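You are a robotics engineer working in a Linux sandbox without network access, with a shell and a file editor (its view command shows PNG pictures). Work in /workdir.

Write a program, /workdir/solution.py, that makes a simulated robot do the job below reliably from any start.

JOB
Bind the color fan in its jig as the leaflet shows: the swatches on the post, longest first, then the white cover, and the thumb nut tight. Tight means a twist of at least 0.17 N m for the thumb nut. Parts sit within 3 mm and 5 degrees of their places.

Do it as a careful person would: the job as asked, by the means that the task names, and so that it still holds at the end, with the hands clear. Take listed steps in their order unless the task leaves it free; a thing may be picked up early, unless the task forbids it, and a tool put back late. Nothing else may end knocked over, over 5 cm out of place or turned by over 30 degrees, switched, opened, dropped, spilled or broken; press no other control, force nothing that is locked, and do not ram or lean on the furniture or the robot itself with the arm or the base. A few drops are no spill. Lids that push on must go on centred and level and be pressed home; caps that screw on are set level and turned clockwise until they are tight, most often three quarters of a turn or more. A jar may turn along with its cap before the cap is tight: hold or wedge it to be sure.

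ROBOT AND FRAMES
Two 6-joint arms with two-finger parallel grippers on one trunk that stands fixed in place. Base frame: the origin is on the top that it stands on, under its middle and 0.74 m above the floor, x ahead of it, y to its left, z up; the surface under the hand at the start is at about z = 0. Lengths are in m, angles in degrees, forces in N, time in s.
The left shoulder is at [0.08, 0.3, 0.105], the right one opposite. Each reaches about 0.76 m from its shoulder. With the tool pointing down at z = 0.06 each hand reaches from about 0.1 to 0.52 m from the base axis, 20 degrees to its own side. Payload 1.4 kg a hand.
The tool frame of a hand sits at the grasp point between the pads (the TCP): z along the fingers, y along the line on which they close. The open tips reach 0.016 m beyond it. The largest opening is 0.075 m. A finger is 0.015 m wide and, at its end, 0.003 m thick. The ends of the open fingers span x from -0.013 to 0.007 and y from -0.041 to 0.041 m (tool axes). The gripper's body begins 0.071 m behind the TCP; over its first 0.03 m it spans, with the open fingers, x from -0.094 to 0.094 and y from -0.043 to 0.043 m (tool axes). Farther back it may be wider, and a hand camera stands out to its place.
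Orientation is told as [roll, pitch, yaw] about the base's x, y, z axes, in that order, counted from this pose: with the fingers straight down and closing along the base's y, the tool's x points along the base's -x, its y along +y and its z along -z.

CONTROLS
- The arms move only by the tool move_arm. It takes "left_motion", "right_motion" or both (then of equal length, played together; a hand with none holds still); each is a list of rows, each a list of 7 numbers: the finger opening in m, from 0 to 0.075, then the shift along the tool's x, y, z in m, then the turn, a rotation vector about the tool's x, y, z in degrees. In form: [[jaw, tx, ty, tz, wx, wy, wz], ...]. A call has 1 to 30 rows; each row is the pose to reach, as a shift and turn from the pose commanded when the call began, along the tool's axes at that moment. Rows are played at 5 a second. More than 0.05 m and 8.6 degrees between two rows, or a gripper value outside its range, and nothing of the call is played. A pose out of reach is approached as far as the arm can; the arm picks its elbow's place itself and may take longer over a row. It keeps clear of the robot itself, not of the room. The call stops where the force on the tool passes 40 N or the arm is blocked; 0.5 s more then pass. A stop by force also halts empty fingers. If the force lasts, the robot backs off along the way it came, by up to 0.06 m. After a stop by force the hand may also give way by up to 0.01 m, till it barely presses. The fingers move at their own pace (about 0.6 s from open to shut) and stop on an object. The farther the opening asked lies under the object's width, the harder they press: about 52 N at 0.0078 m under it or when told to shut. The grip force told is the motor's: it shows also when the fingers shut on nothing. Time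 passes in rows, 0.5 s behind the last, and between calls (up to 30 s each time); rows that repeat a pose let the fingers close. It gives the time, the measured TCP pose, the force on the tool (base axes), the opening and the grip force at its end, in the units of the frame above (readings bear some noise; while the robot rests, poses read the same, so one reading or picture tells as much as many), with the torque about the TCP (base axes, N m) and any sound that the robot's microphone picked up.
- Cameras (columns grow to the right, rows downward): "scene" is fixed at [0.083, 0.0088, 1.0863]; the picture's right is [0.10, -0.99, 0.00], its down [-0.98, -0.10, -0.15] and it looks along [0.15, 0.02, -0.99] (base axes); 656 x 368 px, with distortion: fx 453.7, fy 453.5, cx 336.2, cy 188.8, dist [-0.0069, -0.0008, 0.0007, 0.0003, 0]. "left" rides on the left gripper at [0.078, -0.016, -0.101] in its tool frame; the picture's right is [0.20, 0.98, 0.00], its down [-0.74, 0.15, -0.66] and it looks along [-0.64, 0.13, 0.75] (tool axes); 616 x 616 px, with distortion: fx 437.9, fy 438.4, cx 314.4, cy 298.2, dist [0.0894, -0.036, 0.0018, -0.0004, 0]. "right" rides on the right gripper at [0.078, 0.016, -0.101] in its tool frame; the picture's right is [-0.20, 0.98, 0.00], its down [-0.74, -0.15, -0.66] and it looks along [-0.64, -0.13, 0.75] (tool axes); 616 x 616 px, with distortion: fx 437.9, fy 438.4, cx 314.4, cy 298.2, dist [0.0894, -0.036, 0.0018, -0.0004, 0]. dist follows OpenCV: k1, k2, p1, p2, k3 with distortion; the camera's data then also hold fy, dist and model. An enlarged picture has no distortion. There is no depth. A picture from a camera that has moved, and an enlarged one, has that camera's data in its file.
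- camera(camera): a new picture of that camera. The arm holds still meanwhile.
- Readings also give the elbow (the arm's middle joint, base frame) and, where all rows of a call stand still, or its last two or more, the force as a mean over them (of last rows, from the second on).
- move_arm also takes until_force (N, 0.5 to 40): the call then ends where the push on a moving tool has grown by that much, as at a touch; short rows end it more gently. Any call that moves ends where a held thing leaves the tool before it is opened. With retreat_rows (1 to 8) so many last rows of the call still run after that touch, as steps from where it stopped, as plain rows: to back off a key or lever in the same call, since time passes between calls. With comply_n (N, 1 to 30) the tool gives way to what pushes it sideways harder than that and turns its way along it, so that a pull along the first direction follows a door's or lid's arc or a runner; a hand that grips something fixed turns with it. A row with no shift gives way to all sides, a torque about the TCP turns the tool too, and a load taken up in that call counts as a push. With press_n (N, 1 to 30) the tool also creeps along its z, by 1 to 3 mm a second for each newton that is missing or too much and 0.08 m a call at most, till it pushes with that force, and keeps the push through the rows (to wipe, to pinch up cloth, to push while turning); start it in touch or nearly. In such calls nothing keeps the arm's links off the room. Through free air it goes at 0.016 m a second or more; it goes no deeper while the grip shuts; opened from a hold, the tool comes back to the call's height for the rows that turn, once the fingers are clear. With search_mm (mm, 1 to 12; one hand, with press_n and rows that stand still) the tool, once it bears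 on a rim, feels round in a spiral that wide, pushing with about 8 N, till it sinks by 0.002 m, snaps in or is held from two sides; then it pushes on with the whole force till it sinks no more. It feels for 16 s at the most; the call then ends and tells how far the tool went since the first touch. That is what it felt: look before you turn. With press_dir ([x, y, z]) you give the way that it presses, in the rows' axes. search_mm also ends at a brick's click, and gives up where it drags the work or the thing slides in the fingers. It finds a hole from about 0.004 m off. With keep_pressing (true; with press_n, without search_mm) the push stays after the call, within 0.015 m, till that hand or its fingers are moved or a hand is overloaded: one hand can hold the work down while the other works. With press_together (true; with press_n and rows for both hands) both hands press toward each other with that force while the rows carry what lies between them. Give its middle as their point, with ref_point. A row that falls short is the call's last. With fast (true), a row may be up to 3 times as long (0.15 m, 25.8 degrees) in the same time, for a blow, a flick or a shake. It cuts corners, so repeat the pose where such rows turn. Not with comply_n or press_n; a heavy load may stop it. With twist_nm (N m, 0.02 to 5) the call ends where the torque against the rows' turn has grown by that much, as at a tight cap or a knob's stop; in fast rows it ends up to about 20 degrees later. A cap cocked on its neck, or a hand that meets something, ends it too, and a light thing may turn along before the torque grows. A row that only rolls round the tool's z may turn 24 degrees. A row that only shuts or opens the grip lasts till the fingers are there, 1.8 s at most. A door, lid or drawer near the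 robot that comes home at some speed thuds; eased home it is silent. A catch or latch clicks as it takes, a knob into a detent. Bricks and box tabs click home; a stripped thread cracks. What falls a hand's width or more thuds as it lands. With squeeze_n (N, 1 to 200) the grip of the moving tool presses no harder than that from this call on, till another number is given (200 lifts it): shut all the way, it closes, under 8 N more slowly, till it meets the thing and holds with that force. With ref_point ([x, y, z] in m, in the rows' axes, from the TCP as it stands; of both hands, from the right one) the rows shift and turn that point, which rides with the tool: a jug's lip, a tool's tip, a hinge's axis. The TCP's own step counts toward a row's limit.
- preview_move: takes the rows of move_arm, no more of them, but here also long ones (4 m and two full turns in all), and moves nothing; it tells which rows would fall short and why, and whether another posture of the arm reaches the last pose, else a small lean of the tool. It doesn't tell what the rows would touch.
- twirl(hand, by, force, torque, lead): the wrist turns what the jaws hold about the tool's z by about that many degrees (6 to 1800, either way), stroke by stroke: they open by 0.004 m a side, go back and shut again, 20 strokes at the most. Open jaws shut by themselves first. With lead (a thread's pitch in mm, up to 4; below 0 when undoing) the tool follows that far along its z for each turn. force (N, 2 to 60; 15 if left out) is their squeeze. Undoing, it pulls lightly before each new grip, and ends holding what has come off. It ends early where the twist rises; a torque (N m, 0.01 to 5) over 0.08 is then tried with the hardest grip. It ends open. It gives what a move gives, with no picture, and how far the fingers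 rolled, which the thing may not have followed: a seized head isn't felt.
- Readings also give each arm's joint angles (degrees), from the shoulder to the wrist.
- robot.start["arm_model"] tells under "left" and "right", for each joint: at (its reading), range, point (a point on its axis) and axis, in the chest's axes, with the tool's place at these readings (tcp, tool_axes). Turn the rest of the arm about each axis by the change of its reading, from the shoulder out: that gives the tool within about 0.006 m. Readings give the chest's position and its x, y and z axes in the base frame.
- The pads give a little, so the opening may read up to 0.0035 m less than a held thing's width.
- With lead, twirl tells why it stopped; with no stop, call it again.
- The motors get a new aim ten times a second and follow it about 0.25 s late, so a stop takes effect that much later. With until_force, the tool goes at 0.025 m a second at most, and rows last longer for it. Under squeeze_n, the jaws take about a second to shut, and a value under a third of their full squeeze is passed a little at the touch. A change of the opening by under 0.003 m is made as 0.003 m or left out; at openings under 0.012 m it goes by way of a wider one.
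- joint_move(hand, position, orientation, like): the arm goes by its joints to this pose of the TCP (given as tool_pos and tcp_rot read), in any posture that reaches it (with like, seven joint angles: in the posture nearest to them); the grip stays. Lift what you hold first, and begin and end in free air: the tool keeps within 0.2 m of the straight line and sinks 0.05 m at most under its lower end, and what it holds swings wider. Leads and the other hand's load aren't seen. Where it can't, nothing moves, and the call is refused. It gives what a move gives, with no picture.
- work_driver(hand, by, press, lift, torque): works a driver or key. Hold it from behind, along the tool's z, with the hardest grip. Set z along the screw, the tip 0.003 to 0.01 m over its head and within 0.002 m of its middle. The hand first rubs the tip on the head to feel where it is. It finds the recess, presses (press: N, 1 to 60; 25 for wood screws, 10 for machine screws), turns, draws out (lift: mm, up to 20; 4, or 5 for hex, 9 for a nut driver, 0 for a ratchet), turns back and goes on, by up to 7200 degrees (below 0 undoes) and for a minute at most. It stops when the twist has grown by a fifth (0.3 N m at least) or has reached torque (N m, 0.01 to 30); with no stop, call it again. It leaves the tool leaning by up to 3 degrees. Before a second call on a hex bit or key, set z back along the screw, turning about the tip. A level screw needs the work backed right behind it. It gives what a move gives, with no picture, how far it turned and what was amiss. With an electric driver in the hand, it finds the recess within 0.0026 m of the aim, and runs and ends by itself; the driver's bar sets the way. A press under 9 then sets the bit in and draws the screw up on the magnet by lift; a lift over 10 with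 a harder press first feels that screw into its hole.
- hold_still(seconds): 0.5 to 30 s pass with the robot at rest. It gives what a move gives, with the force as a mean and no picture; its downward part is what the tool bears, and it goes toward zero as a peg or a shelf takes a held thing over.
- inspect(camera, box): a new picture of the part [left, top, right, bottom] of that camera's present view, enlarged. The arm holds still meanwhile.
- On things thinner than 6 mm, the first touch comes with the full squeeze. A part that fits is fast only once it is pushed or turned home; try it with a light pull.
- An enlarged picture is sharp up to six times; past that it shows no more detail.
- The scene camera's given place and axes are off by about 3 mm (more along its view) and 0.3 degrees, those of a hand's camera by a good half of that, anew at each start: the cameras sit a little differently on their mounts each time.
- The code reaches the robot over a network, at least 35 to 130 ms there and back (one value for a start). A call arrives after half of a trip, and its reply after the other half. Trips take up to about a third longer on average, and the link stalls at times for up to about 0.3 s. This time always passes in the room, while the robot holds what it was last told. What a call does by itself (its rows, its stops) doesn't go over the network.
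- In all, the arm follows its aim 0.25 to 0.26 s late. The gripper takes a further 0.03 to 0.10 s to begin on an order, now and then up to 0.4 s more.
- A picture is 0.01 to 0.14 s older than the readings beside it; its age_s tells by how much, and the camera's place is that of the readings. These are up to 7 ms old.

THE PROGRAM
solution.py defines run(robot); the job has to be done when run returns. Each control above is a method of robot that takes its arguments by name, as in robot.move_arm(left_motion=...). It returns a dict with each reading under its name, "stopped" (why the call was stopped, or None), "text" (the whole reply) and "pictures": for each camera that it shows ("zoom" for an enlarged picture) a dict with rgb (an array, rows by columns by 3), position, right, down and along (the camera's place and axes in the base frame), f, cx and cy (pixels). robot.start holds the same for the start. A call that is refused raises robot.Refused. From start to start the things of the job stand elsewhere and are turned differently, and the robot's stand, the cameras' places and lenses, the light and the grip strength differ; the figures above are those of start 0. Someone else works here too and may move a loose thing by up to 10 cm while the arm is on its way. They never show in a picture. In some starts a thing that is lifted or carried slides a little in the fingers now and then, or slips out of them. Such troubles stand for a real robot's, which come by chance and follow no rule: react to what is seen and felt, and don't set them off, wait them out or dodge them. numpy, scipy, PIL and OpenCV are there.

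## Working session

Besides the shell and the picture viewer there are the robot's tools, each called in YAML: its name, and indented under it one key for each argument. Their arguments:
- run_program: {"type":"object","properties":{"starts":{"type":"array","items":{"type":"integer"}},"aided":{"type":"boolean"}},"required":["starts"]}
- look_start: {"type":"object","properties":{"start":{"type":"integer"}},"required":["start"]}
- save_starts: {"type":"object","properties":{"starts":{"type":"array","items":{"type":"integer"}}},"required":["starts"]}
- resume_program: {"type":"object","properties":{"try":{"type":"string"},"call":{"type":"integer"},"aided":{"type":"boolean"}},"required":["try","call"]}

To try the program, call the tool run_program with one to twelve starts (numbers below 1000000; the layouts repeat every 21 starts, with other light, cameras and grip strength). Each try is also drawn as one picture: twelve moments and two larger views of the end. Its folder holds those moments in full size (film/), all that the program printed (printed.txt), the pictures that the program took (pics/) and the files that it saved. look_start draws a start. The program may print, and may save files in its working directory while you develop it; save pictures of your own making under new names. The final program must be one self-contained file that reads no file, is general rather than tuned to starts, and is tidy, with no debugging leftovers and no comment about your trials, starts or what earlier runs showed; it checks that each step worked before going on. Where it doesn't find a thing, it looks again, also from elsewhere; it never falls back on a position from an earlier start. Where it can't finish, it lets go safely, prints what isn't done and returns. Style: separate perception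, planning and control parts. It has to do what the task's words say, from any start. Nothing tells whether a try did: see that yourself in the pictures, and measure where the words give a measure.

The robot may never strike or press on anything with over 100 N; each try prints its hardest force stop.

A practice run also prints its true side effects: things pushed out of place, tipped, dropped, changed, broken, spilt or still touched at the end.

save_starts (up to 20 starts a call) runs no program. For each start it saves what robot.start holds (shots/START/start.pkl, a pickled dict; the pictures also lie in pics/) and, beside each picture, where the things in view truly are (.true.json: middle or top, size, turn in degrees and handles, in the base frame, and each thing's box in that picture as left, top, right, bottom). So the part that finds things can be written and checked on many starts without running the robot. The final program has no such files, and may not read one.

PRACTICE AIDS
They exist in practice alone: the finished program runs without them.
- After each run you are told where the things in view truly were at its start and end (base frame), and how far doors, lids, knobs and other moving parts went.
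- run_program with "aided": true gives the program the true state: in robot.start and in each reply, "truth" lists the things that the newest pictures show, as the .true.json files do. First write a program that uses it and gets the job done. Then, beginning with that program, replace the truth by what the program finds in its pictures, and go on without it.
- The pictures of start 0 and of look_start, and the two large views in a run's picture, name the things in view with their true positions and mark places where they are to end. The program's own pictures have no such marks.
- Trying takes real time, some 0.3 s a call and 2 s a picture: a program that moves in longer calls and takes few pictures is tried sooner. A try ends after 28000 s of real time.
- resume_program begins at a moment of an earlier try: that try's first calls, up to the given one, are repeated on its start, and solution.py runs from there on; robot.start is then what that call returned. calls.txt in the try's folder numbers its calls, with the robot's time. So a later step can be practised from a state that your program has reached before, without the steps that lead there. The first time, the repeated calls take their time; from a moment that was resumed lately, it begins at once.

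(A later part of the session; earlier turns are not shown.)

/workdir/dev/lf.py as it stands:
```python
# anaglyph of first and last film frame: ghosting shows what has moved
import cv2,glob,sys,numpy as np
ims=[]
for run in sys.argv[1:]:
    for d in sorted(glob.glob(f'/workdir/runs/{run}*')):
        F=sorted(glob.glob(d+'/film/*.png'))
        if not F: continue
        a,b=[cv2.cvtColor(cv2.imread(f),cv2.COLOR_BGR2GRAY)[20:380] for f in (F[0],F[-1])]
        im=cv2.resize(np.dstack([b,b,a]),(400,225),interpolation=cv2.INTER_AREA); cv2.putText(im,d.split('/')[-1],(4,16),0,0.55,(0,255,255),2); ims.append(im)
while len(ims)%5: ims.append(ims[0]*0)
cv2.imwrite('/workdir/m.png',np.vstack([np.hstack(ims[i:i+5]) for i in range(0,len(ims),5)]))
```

View /workdir/m.png

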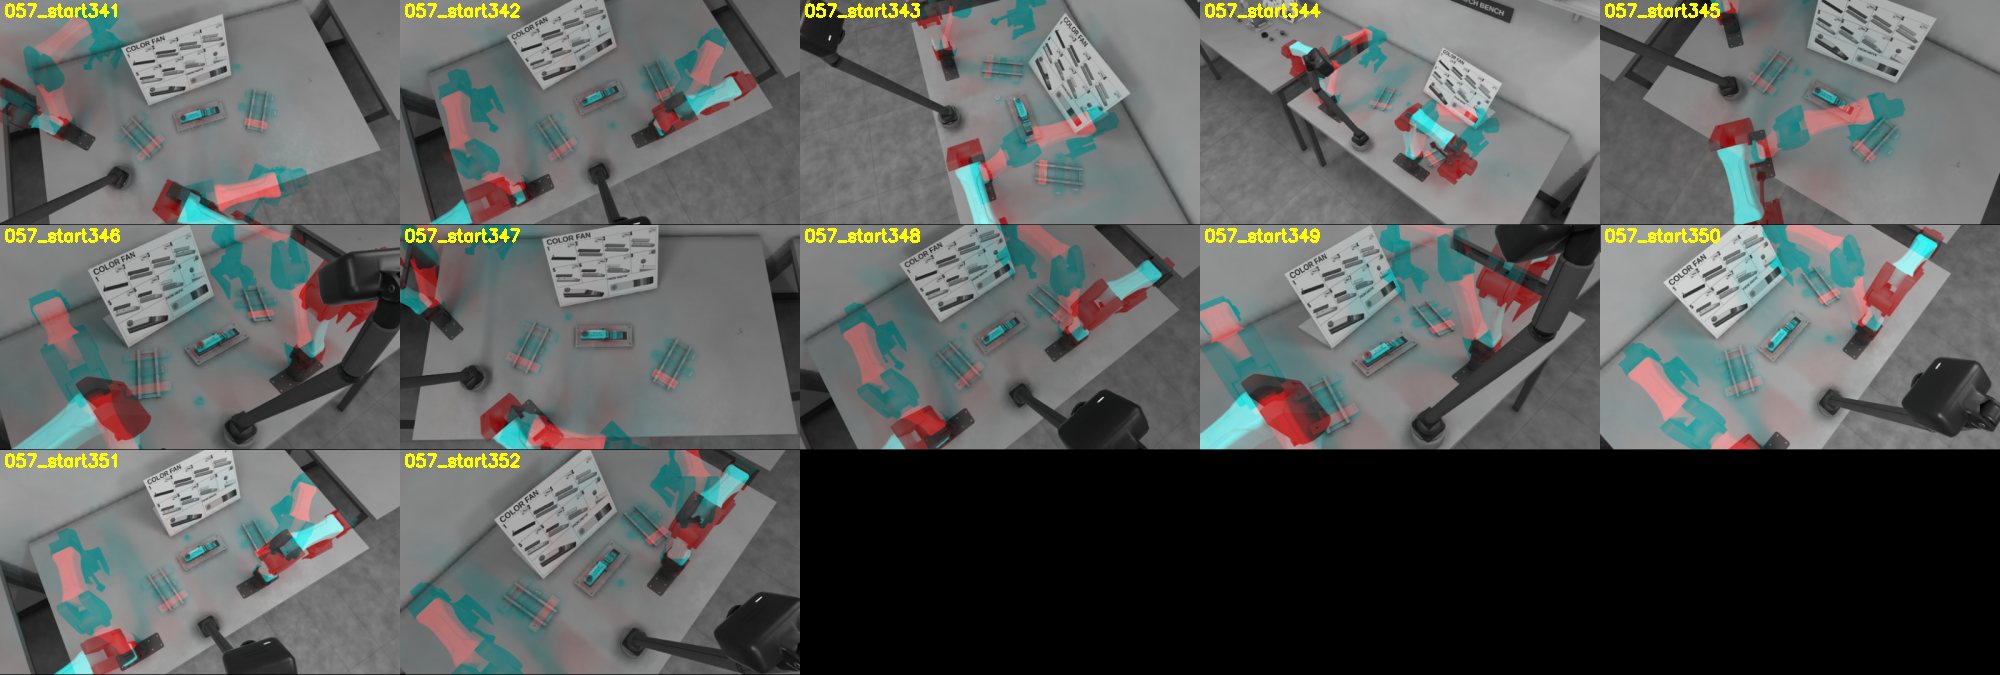

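View /workdir/runs/057_start345/film.png

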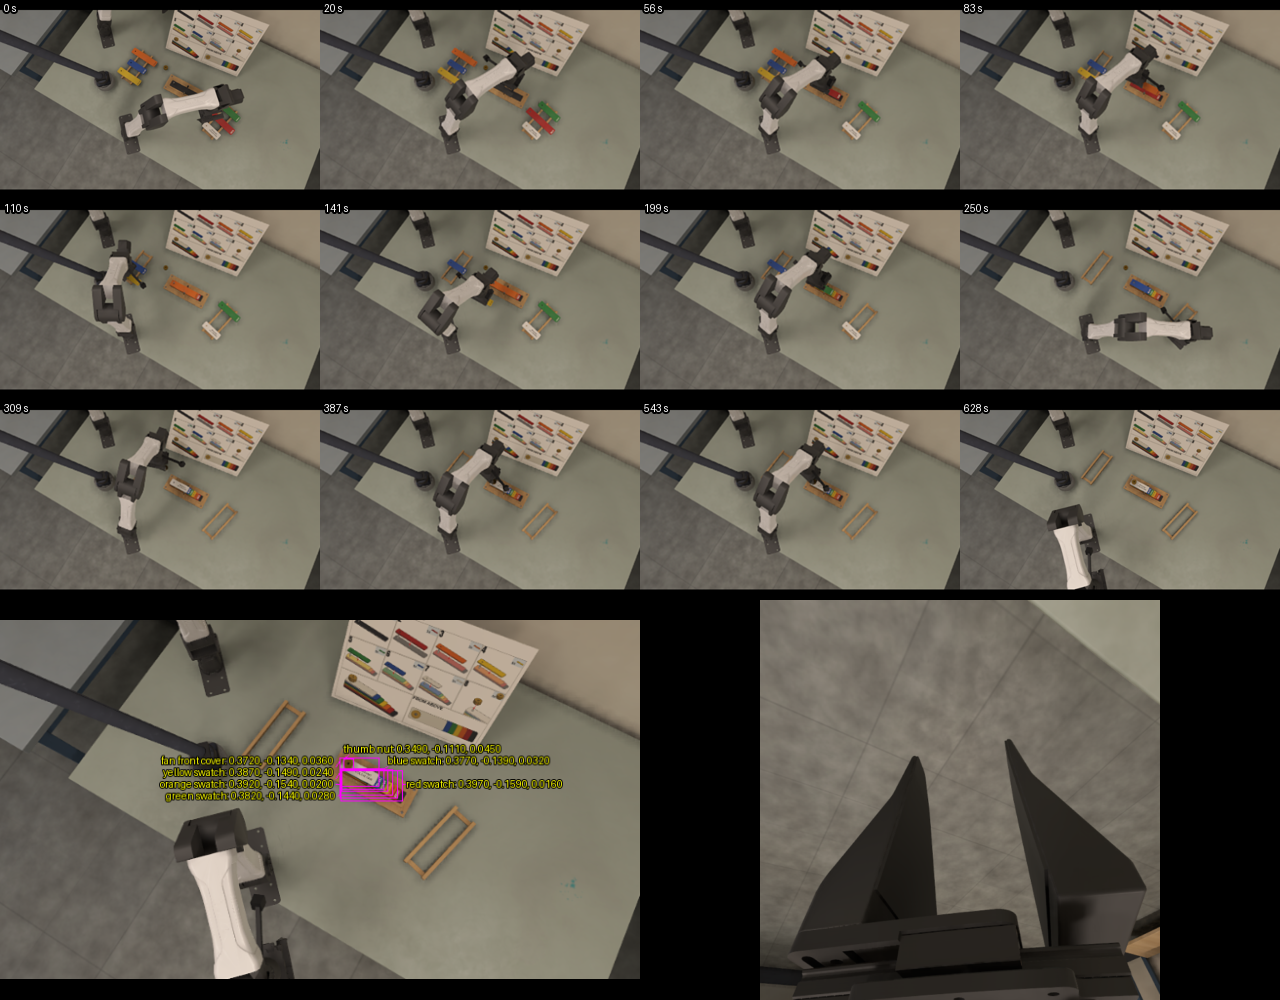

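run_program:
  starts: [353,354,355,356,357,358,359,360,361,362,368,375]

```text
start 353: the program ran to its end; ended at 564 s after 350 calls; force stops 0; side effects: none; picture: runs/058_start353/film.png
truly, at the start (base frame, m): red swatch middle [0.323, -0.363, 0.014], turned -84.0 degrees; orange swatch middle [0.465, 0.118, 0.014], turned -123.0 degrees; yellow swatch middle [0.35, 0.191, 0.014], turned -123.0 degrees; green swatch middle [0.39, -0.355, 0.014], turned -84.0 degrees; blue swatch middle [0.407, 0.154, 0.014], turned -123.0 degrees; fan front cover middle [0.255, -0.37, 0.014], turned -84.0 degrees; thumb nut middle [0.393, -0.246, 0.008], turned -73.0 degrees; drying rest middle [0.323, -0.363, 0.006], turned -84.0 degrees; drying rest middle [0.407, 0.154, 0.006], turned -123.0 degrees; fan leaflet middle [0.571, -0.214, 0.133], turned -82.0 degrees; fan back cover middle [0.318, -0.1, 0.028], turned -90.0 degrees
truly, at the end (base frame, m): red swatch middle [0.318, -0.093, 0.016], turned -90.0 degrees; orange swatch middle [0.318, -0.086, 0.02], turned -90.0 degrees; yellow swatch middle [0.318, -0.079, 0.024], turned -90.0 degrees; green swatch middle [0.318, -0.072, 0.028], turned -90.0 degrees; blue swatch middle [0.318, -0.065, 0.032], turned -90.0 degrees; fan front cover middle [0.318, -0.058, 0.036], turned -90.0 degrees; thumb nut middle [0.318, -0.025, 0.045], turned 36.0 degrees; drying rest middle [0.323, -0.363, 0.006], turned -84.0 degrees
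The fan is bound and its nut is tight.

start 354: the program ran to its end; ended at 569 s after 428 calls; force stops 0; side effects: none; picture: runs/058_start354/film.png
truly, at the start (base frame, m): red swatch middle [0.657, -0.455, 0.014], turned -36.0 degrees; orange swatch middle [0.23, -0.04, 0.014], turned -26.0 degrees; yellow swatch middle [0.169, -0.162, 0.014], turned -26.0 degrees; green swatch middle [0.697, -0.4, 0.014], turned -36.0 degrees; blue swatch middle [0.199, -0.101, 0.014], turned -26.0 degrees; fan front cover middle [0.617, -0.51, 0.014], turned -36.0 degrees; thumb nut middle [0.315, -0.159, 0.008], turned 64.0 degrees; fan leaflet middle [0.662, -0.058, 0.133], turned -59.0 degrees
truly, at the end (base frame, m): red swatch middle [0.467, -0.229, 0.016], turned -45.0 degrees; orange swatch middle [0.463, -0.225, 0.02], turned -45.0 degrees; yellow swatch middle [0.457, -0.22, 0.024], turned -45.0 degrees; green swatch middle [0.452, -0.215, 0.028], turned -45.0 degrees; blue swatch middle [0.448, -0.21, 0.032], turned -45.0 degrees; fan front cover middle [0.442, -0.205, 0.036], turned -45.0 degrees; thumb nut middle [0.419, -0.182, 0.045], turned 91.0 degrees; drying rest middle [0.199, -0.101, 0.006], turned -26.0 degrees
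Trouble: stopped in row 1 (right hand): the held thing left the tool; the commanded pose is now the measured one.
The fan is bound and its nut is tight.

start 355: the program ran to its end; ended at 552 s after 359 calls; force stops 0; side effects: none; picture: runs/058_start355/film.png
truly, at the start (base frame, m): red swatch middle [0.342, -0.428, 0.014], turned -71.0 degrees; orange swatch middle [0.311, 0.122, 0.014], turned -96.0 degrees; yellow swatch middle [0.176, 0.136, 0.014], turned -96.0 degrees; green swatch middle [0.406, -0.406, 0.014], turned -71.0 degrees; blue swatch middle [0.244, 0.129, 0.014], turned -96.0 degrees; fan front cover middle [0.277, -0.449, 0.014], turned -71.0 degrees; thumb nut middle [0.25, -0.157, 0.008], turned -53.0 degrees; drying rest middle [0.342, -0.428, 0.006], turned -71.0 degrees; fan back cover middle [0.318, -0.15, 0.028], turned -90.0 degrees; drying rest middle [0.244, 0.129, 0.006], turned -96.0 degrees; fan leaflet middle [0.589, -0.076, 0.133], turned -76.0 degrees
truly, at the end (base frame, m): red swatch middle [0.318, -0.143, 0.016], turned -90.0 degrees; orange swatch middle [0.318, -0.136, 0.02], turned -90.0 degrees; yellow swatch middle [0.318, -0.129, 0.024], turned -90.0 degrees; green swatch middle [0.318, -0.122, 0.028], turned -90.0 degrees; blue swatch middle [0.318, -0.115, 0.032], turned -90.0 degrees; fan front cover middle [0.318, -0.108, 0.036], turned -90.0 degrees; thumb nut middle [0.318, -0.075, 0.045], turned 51.0 degrees; drying rest middle [0.342, -0.428, 0.006], turned -71.0 degrees; drying rest middle [0.244, 0.129, 0.006], turned -96.0 degrees
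The fan is bound and its nut is tight.

start 356: the program ran to its end; ended at 536 s after 349 calls; force stops 0; side effects: none; picture: runs/058_start356/film.png
truly, at the start (base frame, m): red swatch middle [0.255, -0.393, 0.014], turned -76.0 degrees; orange swatch middle [0.352, 0.069, 0.014], turned -79.0 degrees; yellow swatch middle [0.218, 0.044, 0.014], turned -79.0 degrees; green swatch middle [0.321, -0.377, 0.014], turned -76.0 degrees; blue swatch middle [0.285, 0.057, 0.014], turned -79.0 degrees; fan front cover middle [0.189, -0.41, 0.014], turned -76.0 degrees; thumb nut middle [0.203, -0.235, 0.008], turned 51.0 degrees; drying rest middle [0.255, -0.393, 0.006], turned -76.0 degrees; drying rest middle [0.285, 0.057, 0.006], turned -79.0 degrees
truly, at the end (base frame, m): red swatch middle [0.318, -0.144, 0.016], turned -90.0 degrees; orange swatch middle [0.318, -0.137, 0.02], turned -90.0 degrees; yellow swatch middle [0.319, -0.13, 0.024], turned -90.0 degrees; green swatch middle [0.318, -0.123, 0.028], turned -90.0 degrees; blue swatch middle [0.318, -0.116, 0.032], turned -90.0 degrees; fan front cover middle [0.318, -0.109, 0.036], turned -90.0 degrees; thumb nut middle [0.318, -0.075, 0.045], turned 176.0 degrees; drying rest middle [0.255, -0.393, 0.006], turned -76.0 degrees; fan back cover middle [0.318, -0.15, 0.028], turned -90.0 degrees
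The fan is bound and its nut is tight.

start 357: the program ran to its end; ended at 570 s after 373 calls; force stops 0; side effects: none; picture: runs/058_start357/film.png
truly, at the start (base frame, m): red swatch middle [0.441, -0.379, 0.014], turned -95.0 degrees; orange swatch middle [0.342, 0.127, 0.014], turned -81.0 degrees; yellow swatch middle [0.207, 0.106, 0.014], turned -81.0 degrees; green swatch middle [0.509, -0.385, 0.014], turned -95.0 degrees; blue swatch middle [0.274, 0.116, 0.014], turned -81.0 degrees; fan front cover middle [0.374, -0.373, 0.014], turned -95.0 degrees; thumb nut middle [0.456, -0.057, 0.008], turned 171.0 degrees; drying rest middle [0.441, -0.379, 0.006], turned -95.0 degrees; fan back cover middle [0.318, -0.1, 0.028], turned -90.0 degrees; drying rest middle [0.274, 0.116, 0.006], turned -81.0 degrees; fan leaflet middle [0.602, -0.032, 0.133], turned -93.0 degrees
truly, at the end (base frame, m): red swatch middle [0.318, -0.093, 0.016], turned -90.0 degrees; orange swatch middle [0.318, -0.087, 0.02], turned -90.0 degrees; yellow swatch middle [0.318, -0.079, 0.024], turned -90.0 degrees; green swatch middle [0.318, -0.072, 0.028], turned -90.0 degrees; blue swatch middle [0.318, -0.065, 0.032], turned -90.0 degrees; fan front cover middle [0.318, -0.058, 0.036], turned -90.0 degrees; thumb nut middle [0.318, -0.025, 0.045], turned -2.0 degrees; drying rest middle [0.441, -0.379, 0.006], turned -95.0 degrees; drying rest middle [0.274, 0.116, 0.006], turned -81.0 degrees
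The fan is bound and its nut is tight.

start 358: the program ran to its end; ended at 552 s after 365 calls; force stops 0; side effects: none; picture: runs/058_start358/film.png
truly, at the start (base frame, m): red swatch middle [0.301, -0.375, 0.014], turned -92.0 degrees; orange swatch middle [0.438, 0.213, 0.014], turned -60.0 degrees; yellow swatch middle [0.321, 0.144, 0.014], turned -60.0 degrees; green swatch middle [0.369, -0.377, 0.014], turned -92.0 degrees; blue swatch middle [0.38, 0.178, 0.014], turned -60.0 degrees; fan front cover middle [0.233, -0.373, 0.014], turned -92.0 degrees; thumb nut middle [0.132, -0.003, 0.008], turned -165.0 degrees; drying rest middle [0.38, 0.178, 0.006], turned -60.0 degrees; drying rest middle [0.301, -0.375, 0.006], turned -92.0 degrees; fan leaflet middle [0.585, -0.186, 0.133], turned -103.0 degrees; fan back cover middle [0.318, -0.1, 0.028], turned -90.0 degrees
truly, at the end (base frame, m): red swatch middle [0.318, -0.094, 0.016], turned -90.0 degrees; orange swatch middle [0.318, -0.087, 0.02], turned -90.0 degrees; yellow swatch middle [0.318, -0.08, 0.024], turned -90.0 degrees; green swatch middle [0.318, -0.073, 0.028], turned -90.0 degrees; blue swatch middle [0.318, -0.066, 0.032], turned -90.0 degrees; fan front cover middle [0.318, -0.059, 0.036], turned -90.0 degrees; thumb nut middle [0.318, -0.025, 0.045], turned -126.0 degrees; drying rest middle [0.301, -0.375, 0.006], turned -92.0 degrees
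The fan is bound and its nut is tight.

start 359: the program ran to its end; ended at 615 s after 401 calls; force stops 0; side effects: none; picture: runs/058_start359/film.png
truly, at the start (base frame, m): red swatch middle [0.224, -0.334, 0.014], turned -111.0 degrees; orange swatch middle [0.313, 0.153, 0.014], turned -94.0 degrees; yellow swatch middle [0.178, 0.162, 0.014], turned -94.0 degrees; green swatch middle [0.288, -0.358, 0.014], turned -111.0 degrees; blue swatch middle [0.245, 0.158, 0.014], turned -94.0 degrees; fan front cover middle [0.161, -0.31, 0.014], turned -111.0 degrees; thumb nut middle [0.459, -0.017, 0.008], turned 5.0 degrees; drying rest middle [0.224, -0.334, 0.006], turned -111.0 degrees; drying rest middle [0.245, 0.158, 0.006], turned -94.0 degrees; fan back cover middle [0.318, -0.1, 0.028], turned -90.0 degrees; fan leaflet middle [0.616, -0.053, 0.133], turned -98.0 degrees
truly, at the end (base frame, m): red swatch middle [0.318, -0.094, 0.016], turned -90.0 degrees; orange swatch middle [0.318, -0.086, 0.02], turned -90.0 degrees; yellow swatch middle [0.318, -0.079, 0.024], turned -90.0 degrees; green swatch middle [0.318, -0.073, 0.028], turned -89.0 degrees; blue swatch middle [0.318, -0.066, 0.032], turned -90.0 degrees; fan front cover middle [0.318, -0.058, 0.036], turned -89.0 degrees; thumb nut middle [0.318, -0.025, 0.045], turned -165.0 degrees; drying rest middle [0.224, -0.334, 0.006], turned -111.0 degrees; drying rest middle [0.245, 0.158, 0.006], turned -94.0 degrees
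Trouble: the blue swatch has to be taken in another way.
The fan is bound and its nut is tight.

start 360: the program ran to its end; ended at 551 s after 364 calls; force stops 0; side effects: none; picture: runs/058_start360/film.png
truly, at the start (base frame, m): red swatch middle [0.368, -0.379, 0.014], turned -115.0 degrees; orange swatch middle [0.288, 0.171, 0.014], turned -82.0 degrees; yellow swatch middle [0.153, 0.152, 0.014], turned -82.0 degrees; green swatch middle [0.43, -0.408, 0.014], turned -115.0 degrees; blue swatch middle [0.221, 0.162, 0.014], turned -82.0 degrees; fan front cover middle [0.307, -0.35, 0.014], turned -115.0 degrees; thumb nut middle [0.117, -0.472, 0.008], turned -3.0 degrees; drying rest middle [0.368, -0.379, 0.006], turned -115.0 degrees; drying rest middle [0.221, 0.162, 0.006], turned -82.0 degrees; fan back cover middle [0.268, -0.1, 0.028], turned -90.0 degrees; fan leaflet middle [0.548, 0.012, 0.133], turned -77.0 degrees
truly, at the end (base frame, m): red swatch middle [0.268, -0.093, 0.016], turned -90.0 degrees; orange swatch middle [0.268, -0.086, 0.02], turned -89.0 degrees; yellow swatch middle [0.268, -0.079, 0.024], turned -90.0 degrees; green swatch middle [0.268, -0.072, 0.028], turned -90.0 degrees; blue swatch middle [0.268, -0.065, 0.032], turned -90.0 degrees; fan front cover middle [0.268, -0.058, 0.036], turned -89.0 degrees; thumb nut middle [0.268, -0.025, 0.045], turned -142.0 degrees; drying rest middle [0.368, -0.379, 0.006], turned -115.0 degrees; drying rest middle [0.221, 0.162, 0.006], turned -82.0 degrees
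Trouble: the blue swatch has to be taken in another way.
The fan is bound and its nut is tight.

start 361: the program ran to its end; ended at 560 s after 385 calls; force stops 0; side effects: none; picture: runs/058_start361/film.png
truly, at the start (base frame, m): red swatch middle [0.296, -0.379, 0.014], turned -92.0 degrees; orange swatch middle [0.219, 0.166, 0.014], turned -60.0 degrees; yellow swatch middle [0.101, 0.099, 0.014], turned -60.0 degrees; green swatch middle [0.364, -0.382, 0.014], turned -92.0 degrees; blue swatch middle [0.16, 0.132, 0.014], turned -60.0 degrees; fan front cover middle [0.228, -0.377, 0.014], turned -92.0 degrees; thumb nut middle [0.115, -0.146, 0.008], turned -82.0 degrees; drying rest middle [0.296, -0.379, 0.006], turned -92.0 degrees; fan back cover middle [0.268, -0.1, 0.028], turned -90.0 degrees; fan leaflet middle [0.562, -0.035, 0.133], turned -103.0 degrees; drying rest middle [0.16, 0.132, 0.006], turned -60.0 degrees
truly, at the end (base frame, m): red swatch middle [0.268, -0.093, 0.016], turned -91.0 degrees; orange swatch middle [0.268, -0.086, 0.02], turned -91.0 degrees; yellow swatch middle [0.268, -0.079, 0.024], turned -91.0 degrees; green swatch middle [0.268, -0.072, 0.028], turned -91.0 degrees; blue swatch middle [0.268, -0.065, 0.032], turned -90.0 degrees; fan front cover middle [0.268, -0.058, 0.036], turned -90.0 degrees; thumb nut middle [0.268, -0.025, 0.045], turned 2.0 degrees; drying rest middle [0.296, -0.379, 0.006], turned -92.0 degrees; drying rest middle [0.16, 0.132, 0.006], turned -60.0 degrees
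Trouble: the orange swatch has to be taken in another way.
Trouble: the yellow swatch lies badly in the fingers.
The fan is bound and its nut is tight.

start 362: the program ran to its end; ended at 658 s after 445 calls; force stops 0; side effects: none; picture: runs/058_start362/film.png
truly, at the start (base frame, m): red swatch middle [0.549, -0.39, 0.014], turned -75.0 degrees; orange swatch middle [0.21, 0.087, 0.014], turned -17.0 degrees; yellow swatch middle [0.17, -0.043, 0.014], turned -17.0 degrees; green swatch middle [0.615, -0.372, 0.014], turned -75.0 degrees; blue swatch middle [0.19, 0.022, 0.014], turned -17.0 degrees; fan front cover middle [0.484, -0.407, 0.014], turned -75.0 degrees; thumb nut middle [0.709, -0.21, 0.008], turned 130.0 degrees; fan leaflet middle [0.558, 0.007, 0.133], turned -41.0 degrees; drying rest middle [0.19, 0.022, 0.006], turned -17.0 degrees; drying rest middle [0.549, -0.39, 0.006], turned -75.0 degrees; fan back cover middle [0.402, -0.164, 0.028], turned -45.0 degrees
truly, at the end (base frame, m): red swatch middle [0.396, -0.159, 0.016], turned -45.0 degrees; orange swatch middle [0.391, -0.154, 0.02], turned -45.0 degrees; yellow swatch middle [0.386, -0.149, 0.024], turned -45.0 degrees; green swatch middle [0.381, -0.144, 0.028], turned -45.0 degrees; blue swatch middle [0.376, -0.139, 0.032], turned -45.0 degrees; fan front cover middle [0.371, -0.134, 0.036], turned -45.0 degrees; thumb nut middle [0.348, -0.111, 0.045], turned 27.0 degrees
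Trouble: the yellow swatch has to be taken in another way.
Trouble: the blue swatch is not seen on its seat.
Trouble: the thumb nut has to be taken in another way.
The fan is bound and its nut is tight.

start 368: the program ran to its end; ended at 588 s after 469 calls; force stops 0; side effects: none; picture: runs/058_start368/film.png
truly, at the start (base frame, m): red swatch middle [0.578, -0.51, 0.014], turned -77.0 degrees; orange swatch middle [0.299, -0.032, 0.014], turned -69.0 degrees; yellow swatch middle [0.172, -0.081, 0.014], turned -69.0 degrees; green swatch middle [0.644, -0.495, 0.014], turned -77.0 degrees; blue swatch middle [0.236, -0.057, 0.014], turned -69.0 degrees; fan front cover middle [0.511, -0.525, 0.014], turned -77.0 degrees; thumb nut middle [0.429, -0.07, 0.008], turned -70.0 degrees; drying rest middle [0.236, -0.057, 0.006], turned -69.0 degrees; drying rest middle [0.578, -0.51, 0.006], turned -77.0 degrees; fan leaflet middle [0.665, -0.05, 0.133], turned -34.0 degrees
truly, at the end (base frame, m): red swatch middle [0.467, -0.23, 0.016], turned -45.0 degrees; orange swatch middle [0.462, -0.225, 0.02], turned -45.0 degrees; yellow swatch middle [0.457, -0.22, 0.024], turned -45.0 degrees; green swatch middle [0.452, -0.215, 0.028], turned -45.0 degrees; blue swatch middle [0.447, -0.21, 0.032], turned -45.0 degrees; fan front cover middle [0.442, -0.205, 0.036], turned -45.0 degrees; thumb nut middle [0.419, -0.182, 0.045], turned -121.0 degrees
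Trouble: the white cover does not go over the post.
Trouble: the white cover has to be taken in another way.
Trouble: the white cover is not seen in the fingers.
The fan is bound and its nut is tight.

start 375: the program ran to its end; ended at 548 s after 404 calls; force stops 0; side effects: none; picture: runs/058_start375/film.png
truly, at the start (base frame, m): red swatch middle [0.657, -0.455, 0.014], turned -36.0 degrees; orange swatch middle [0.23, -0.04, 0.014], turned -26.0 degrees; yellow swatch middle [0.169, -0.162, 0.014], turned -26.0 degrees; green swatch middle [0.697, -0.4, 0.014], turned -36.0 degrees; blue swatch middle [0.199, -0.101, 0.014], turned -26.0 degrees; fan front cover middle [0.617, -0.51, 0.014], turned -36.0 degrees; thumb nut middle [0.315, -0.159, 0.008], turned 64.0 degrees; fan leaflet middle [0.662, -0.058, 0.133], turned -59.0 degrees
truly, at the end (base frame, m): red swatch middle [0.467, -0.229, 0.016], turned -45.0 degrees; orange swatch middle [0.463, -0.225, 0.02], turned -45.0 degrees; yellow swatch middle [0.458, -0.22, 0.024], turned -45.0 degrees; green swatch middle [0.453, -0.215, 0.028], turned -45.0 degrees; blue swatch middle [0.448, -0.21, 0.032], turned -45.0 degrees; fan front cover middle [0.442, -0.205, 0.036], turned -45.0 degrees; thumb nut middle [0.419, -0.181, 0.045], turned 84.0 degrees; drying rest middle [0.199, -0.101, 0.006], turned -26.0 degrees
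The fan is bound and its nut is tight.
```

```bash
cd /workdir; python dev/lf.py 058; grep -c "left the tool" runs/05[78]_*/printed.txt | grep -v ':0'; cmp solution.py dev/final_057.py && cmp solution.py runs/058_start375/solution.py && echo same; grep -n -i -E "#.*(start [0-9]|trial|earlier run|debug|TODO)" solution.py; awk 'length>120' solution.py | wc -l; grep -n "^import\|^from" solution.py
```

```text
runs/057_start341/printed.txt:1
runs/057_start344/printed.txt:2
runs/057_start347/printed.txt:1
runs/057_start351/printed.txt:3
runs/058_start354/printed.txt:1
same
0
7:import copy
8:import functools
9:import heapq
10:import itertools
11:from collections import namedtuple
13:import cv2
14:import numpy as np
15:from scipy.spatial.transform import Rotation
```

View /workdir/m.png

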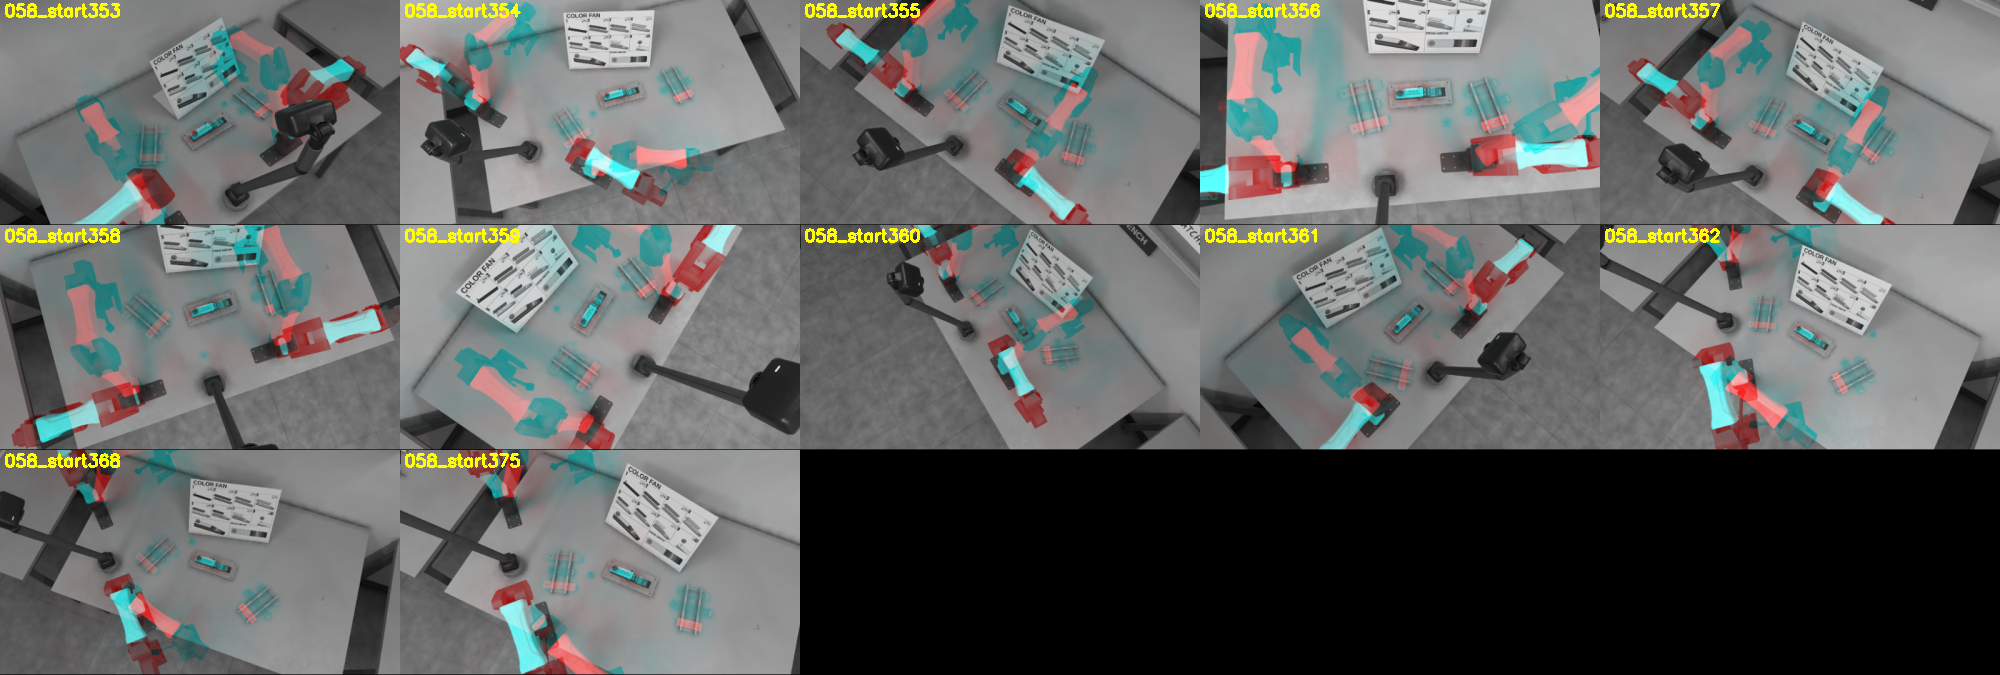

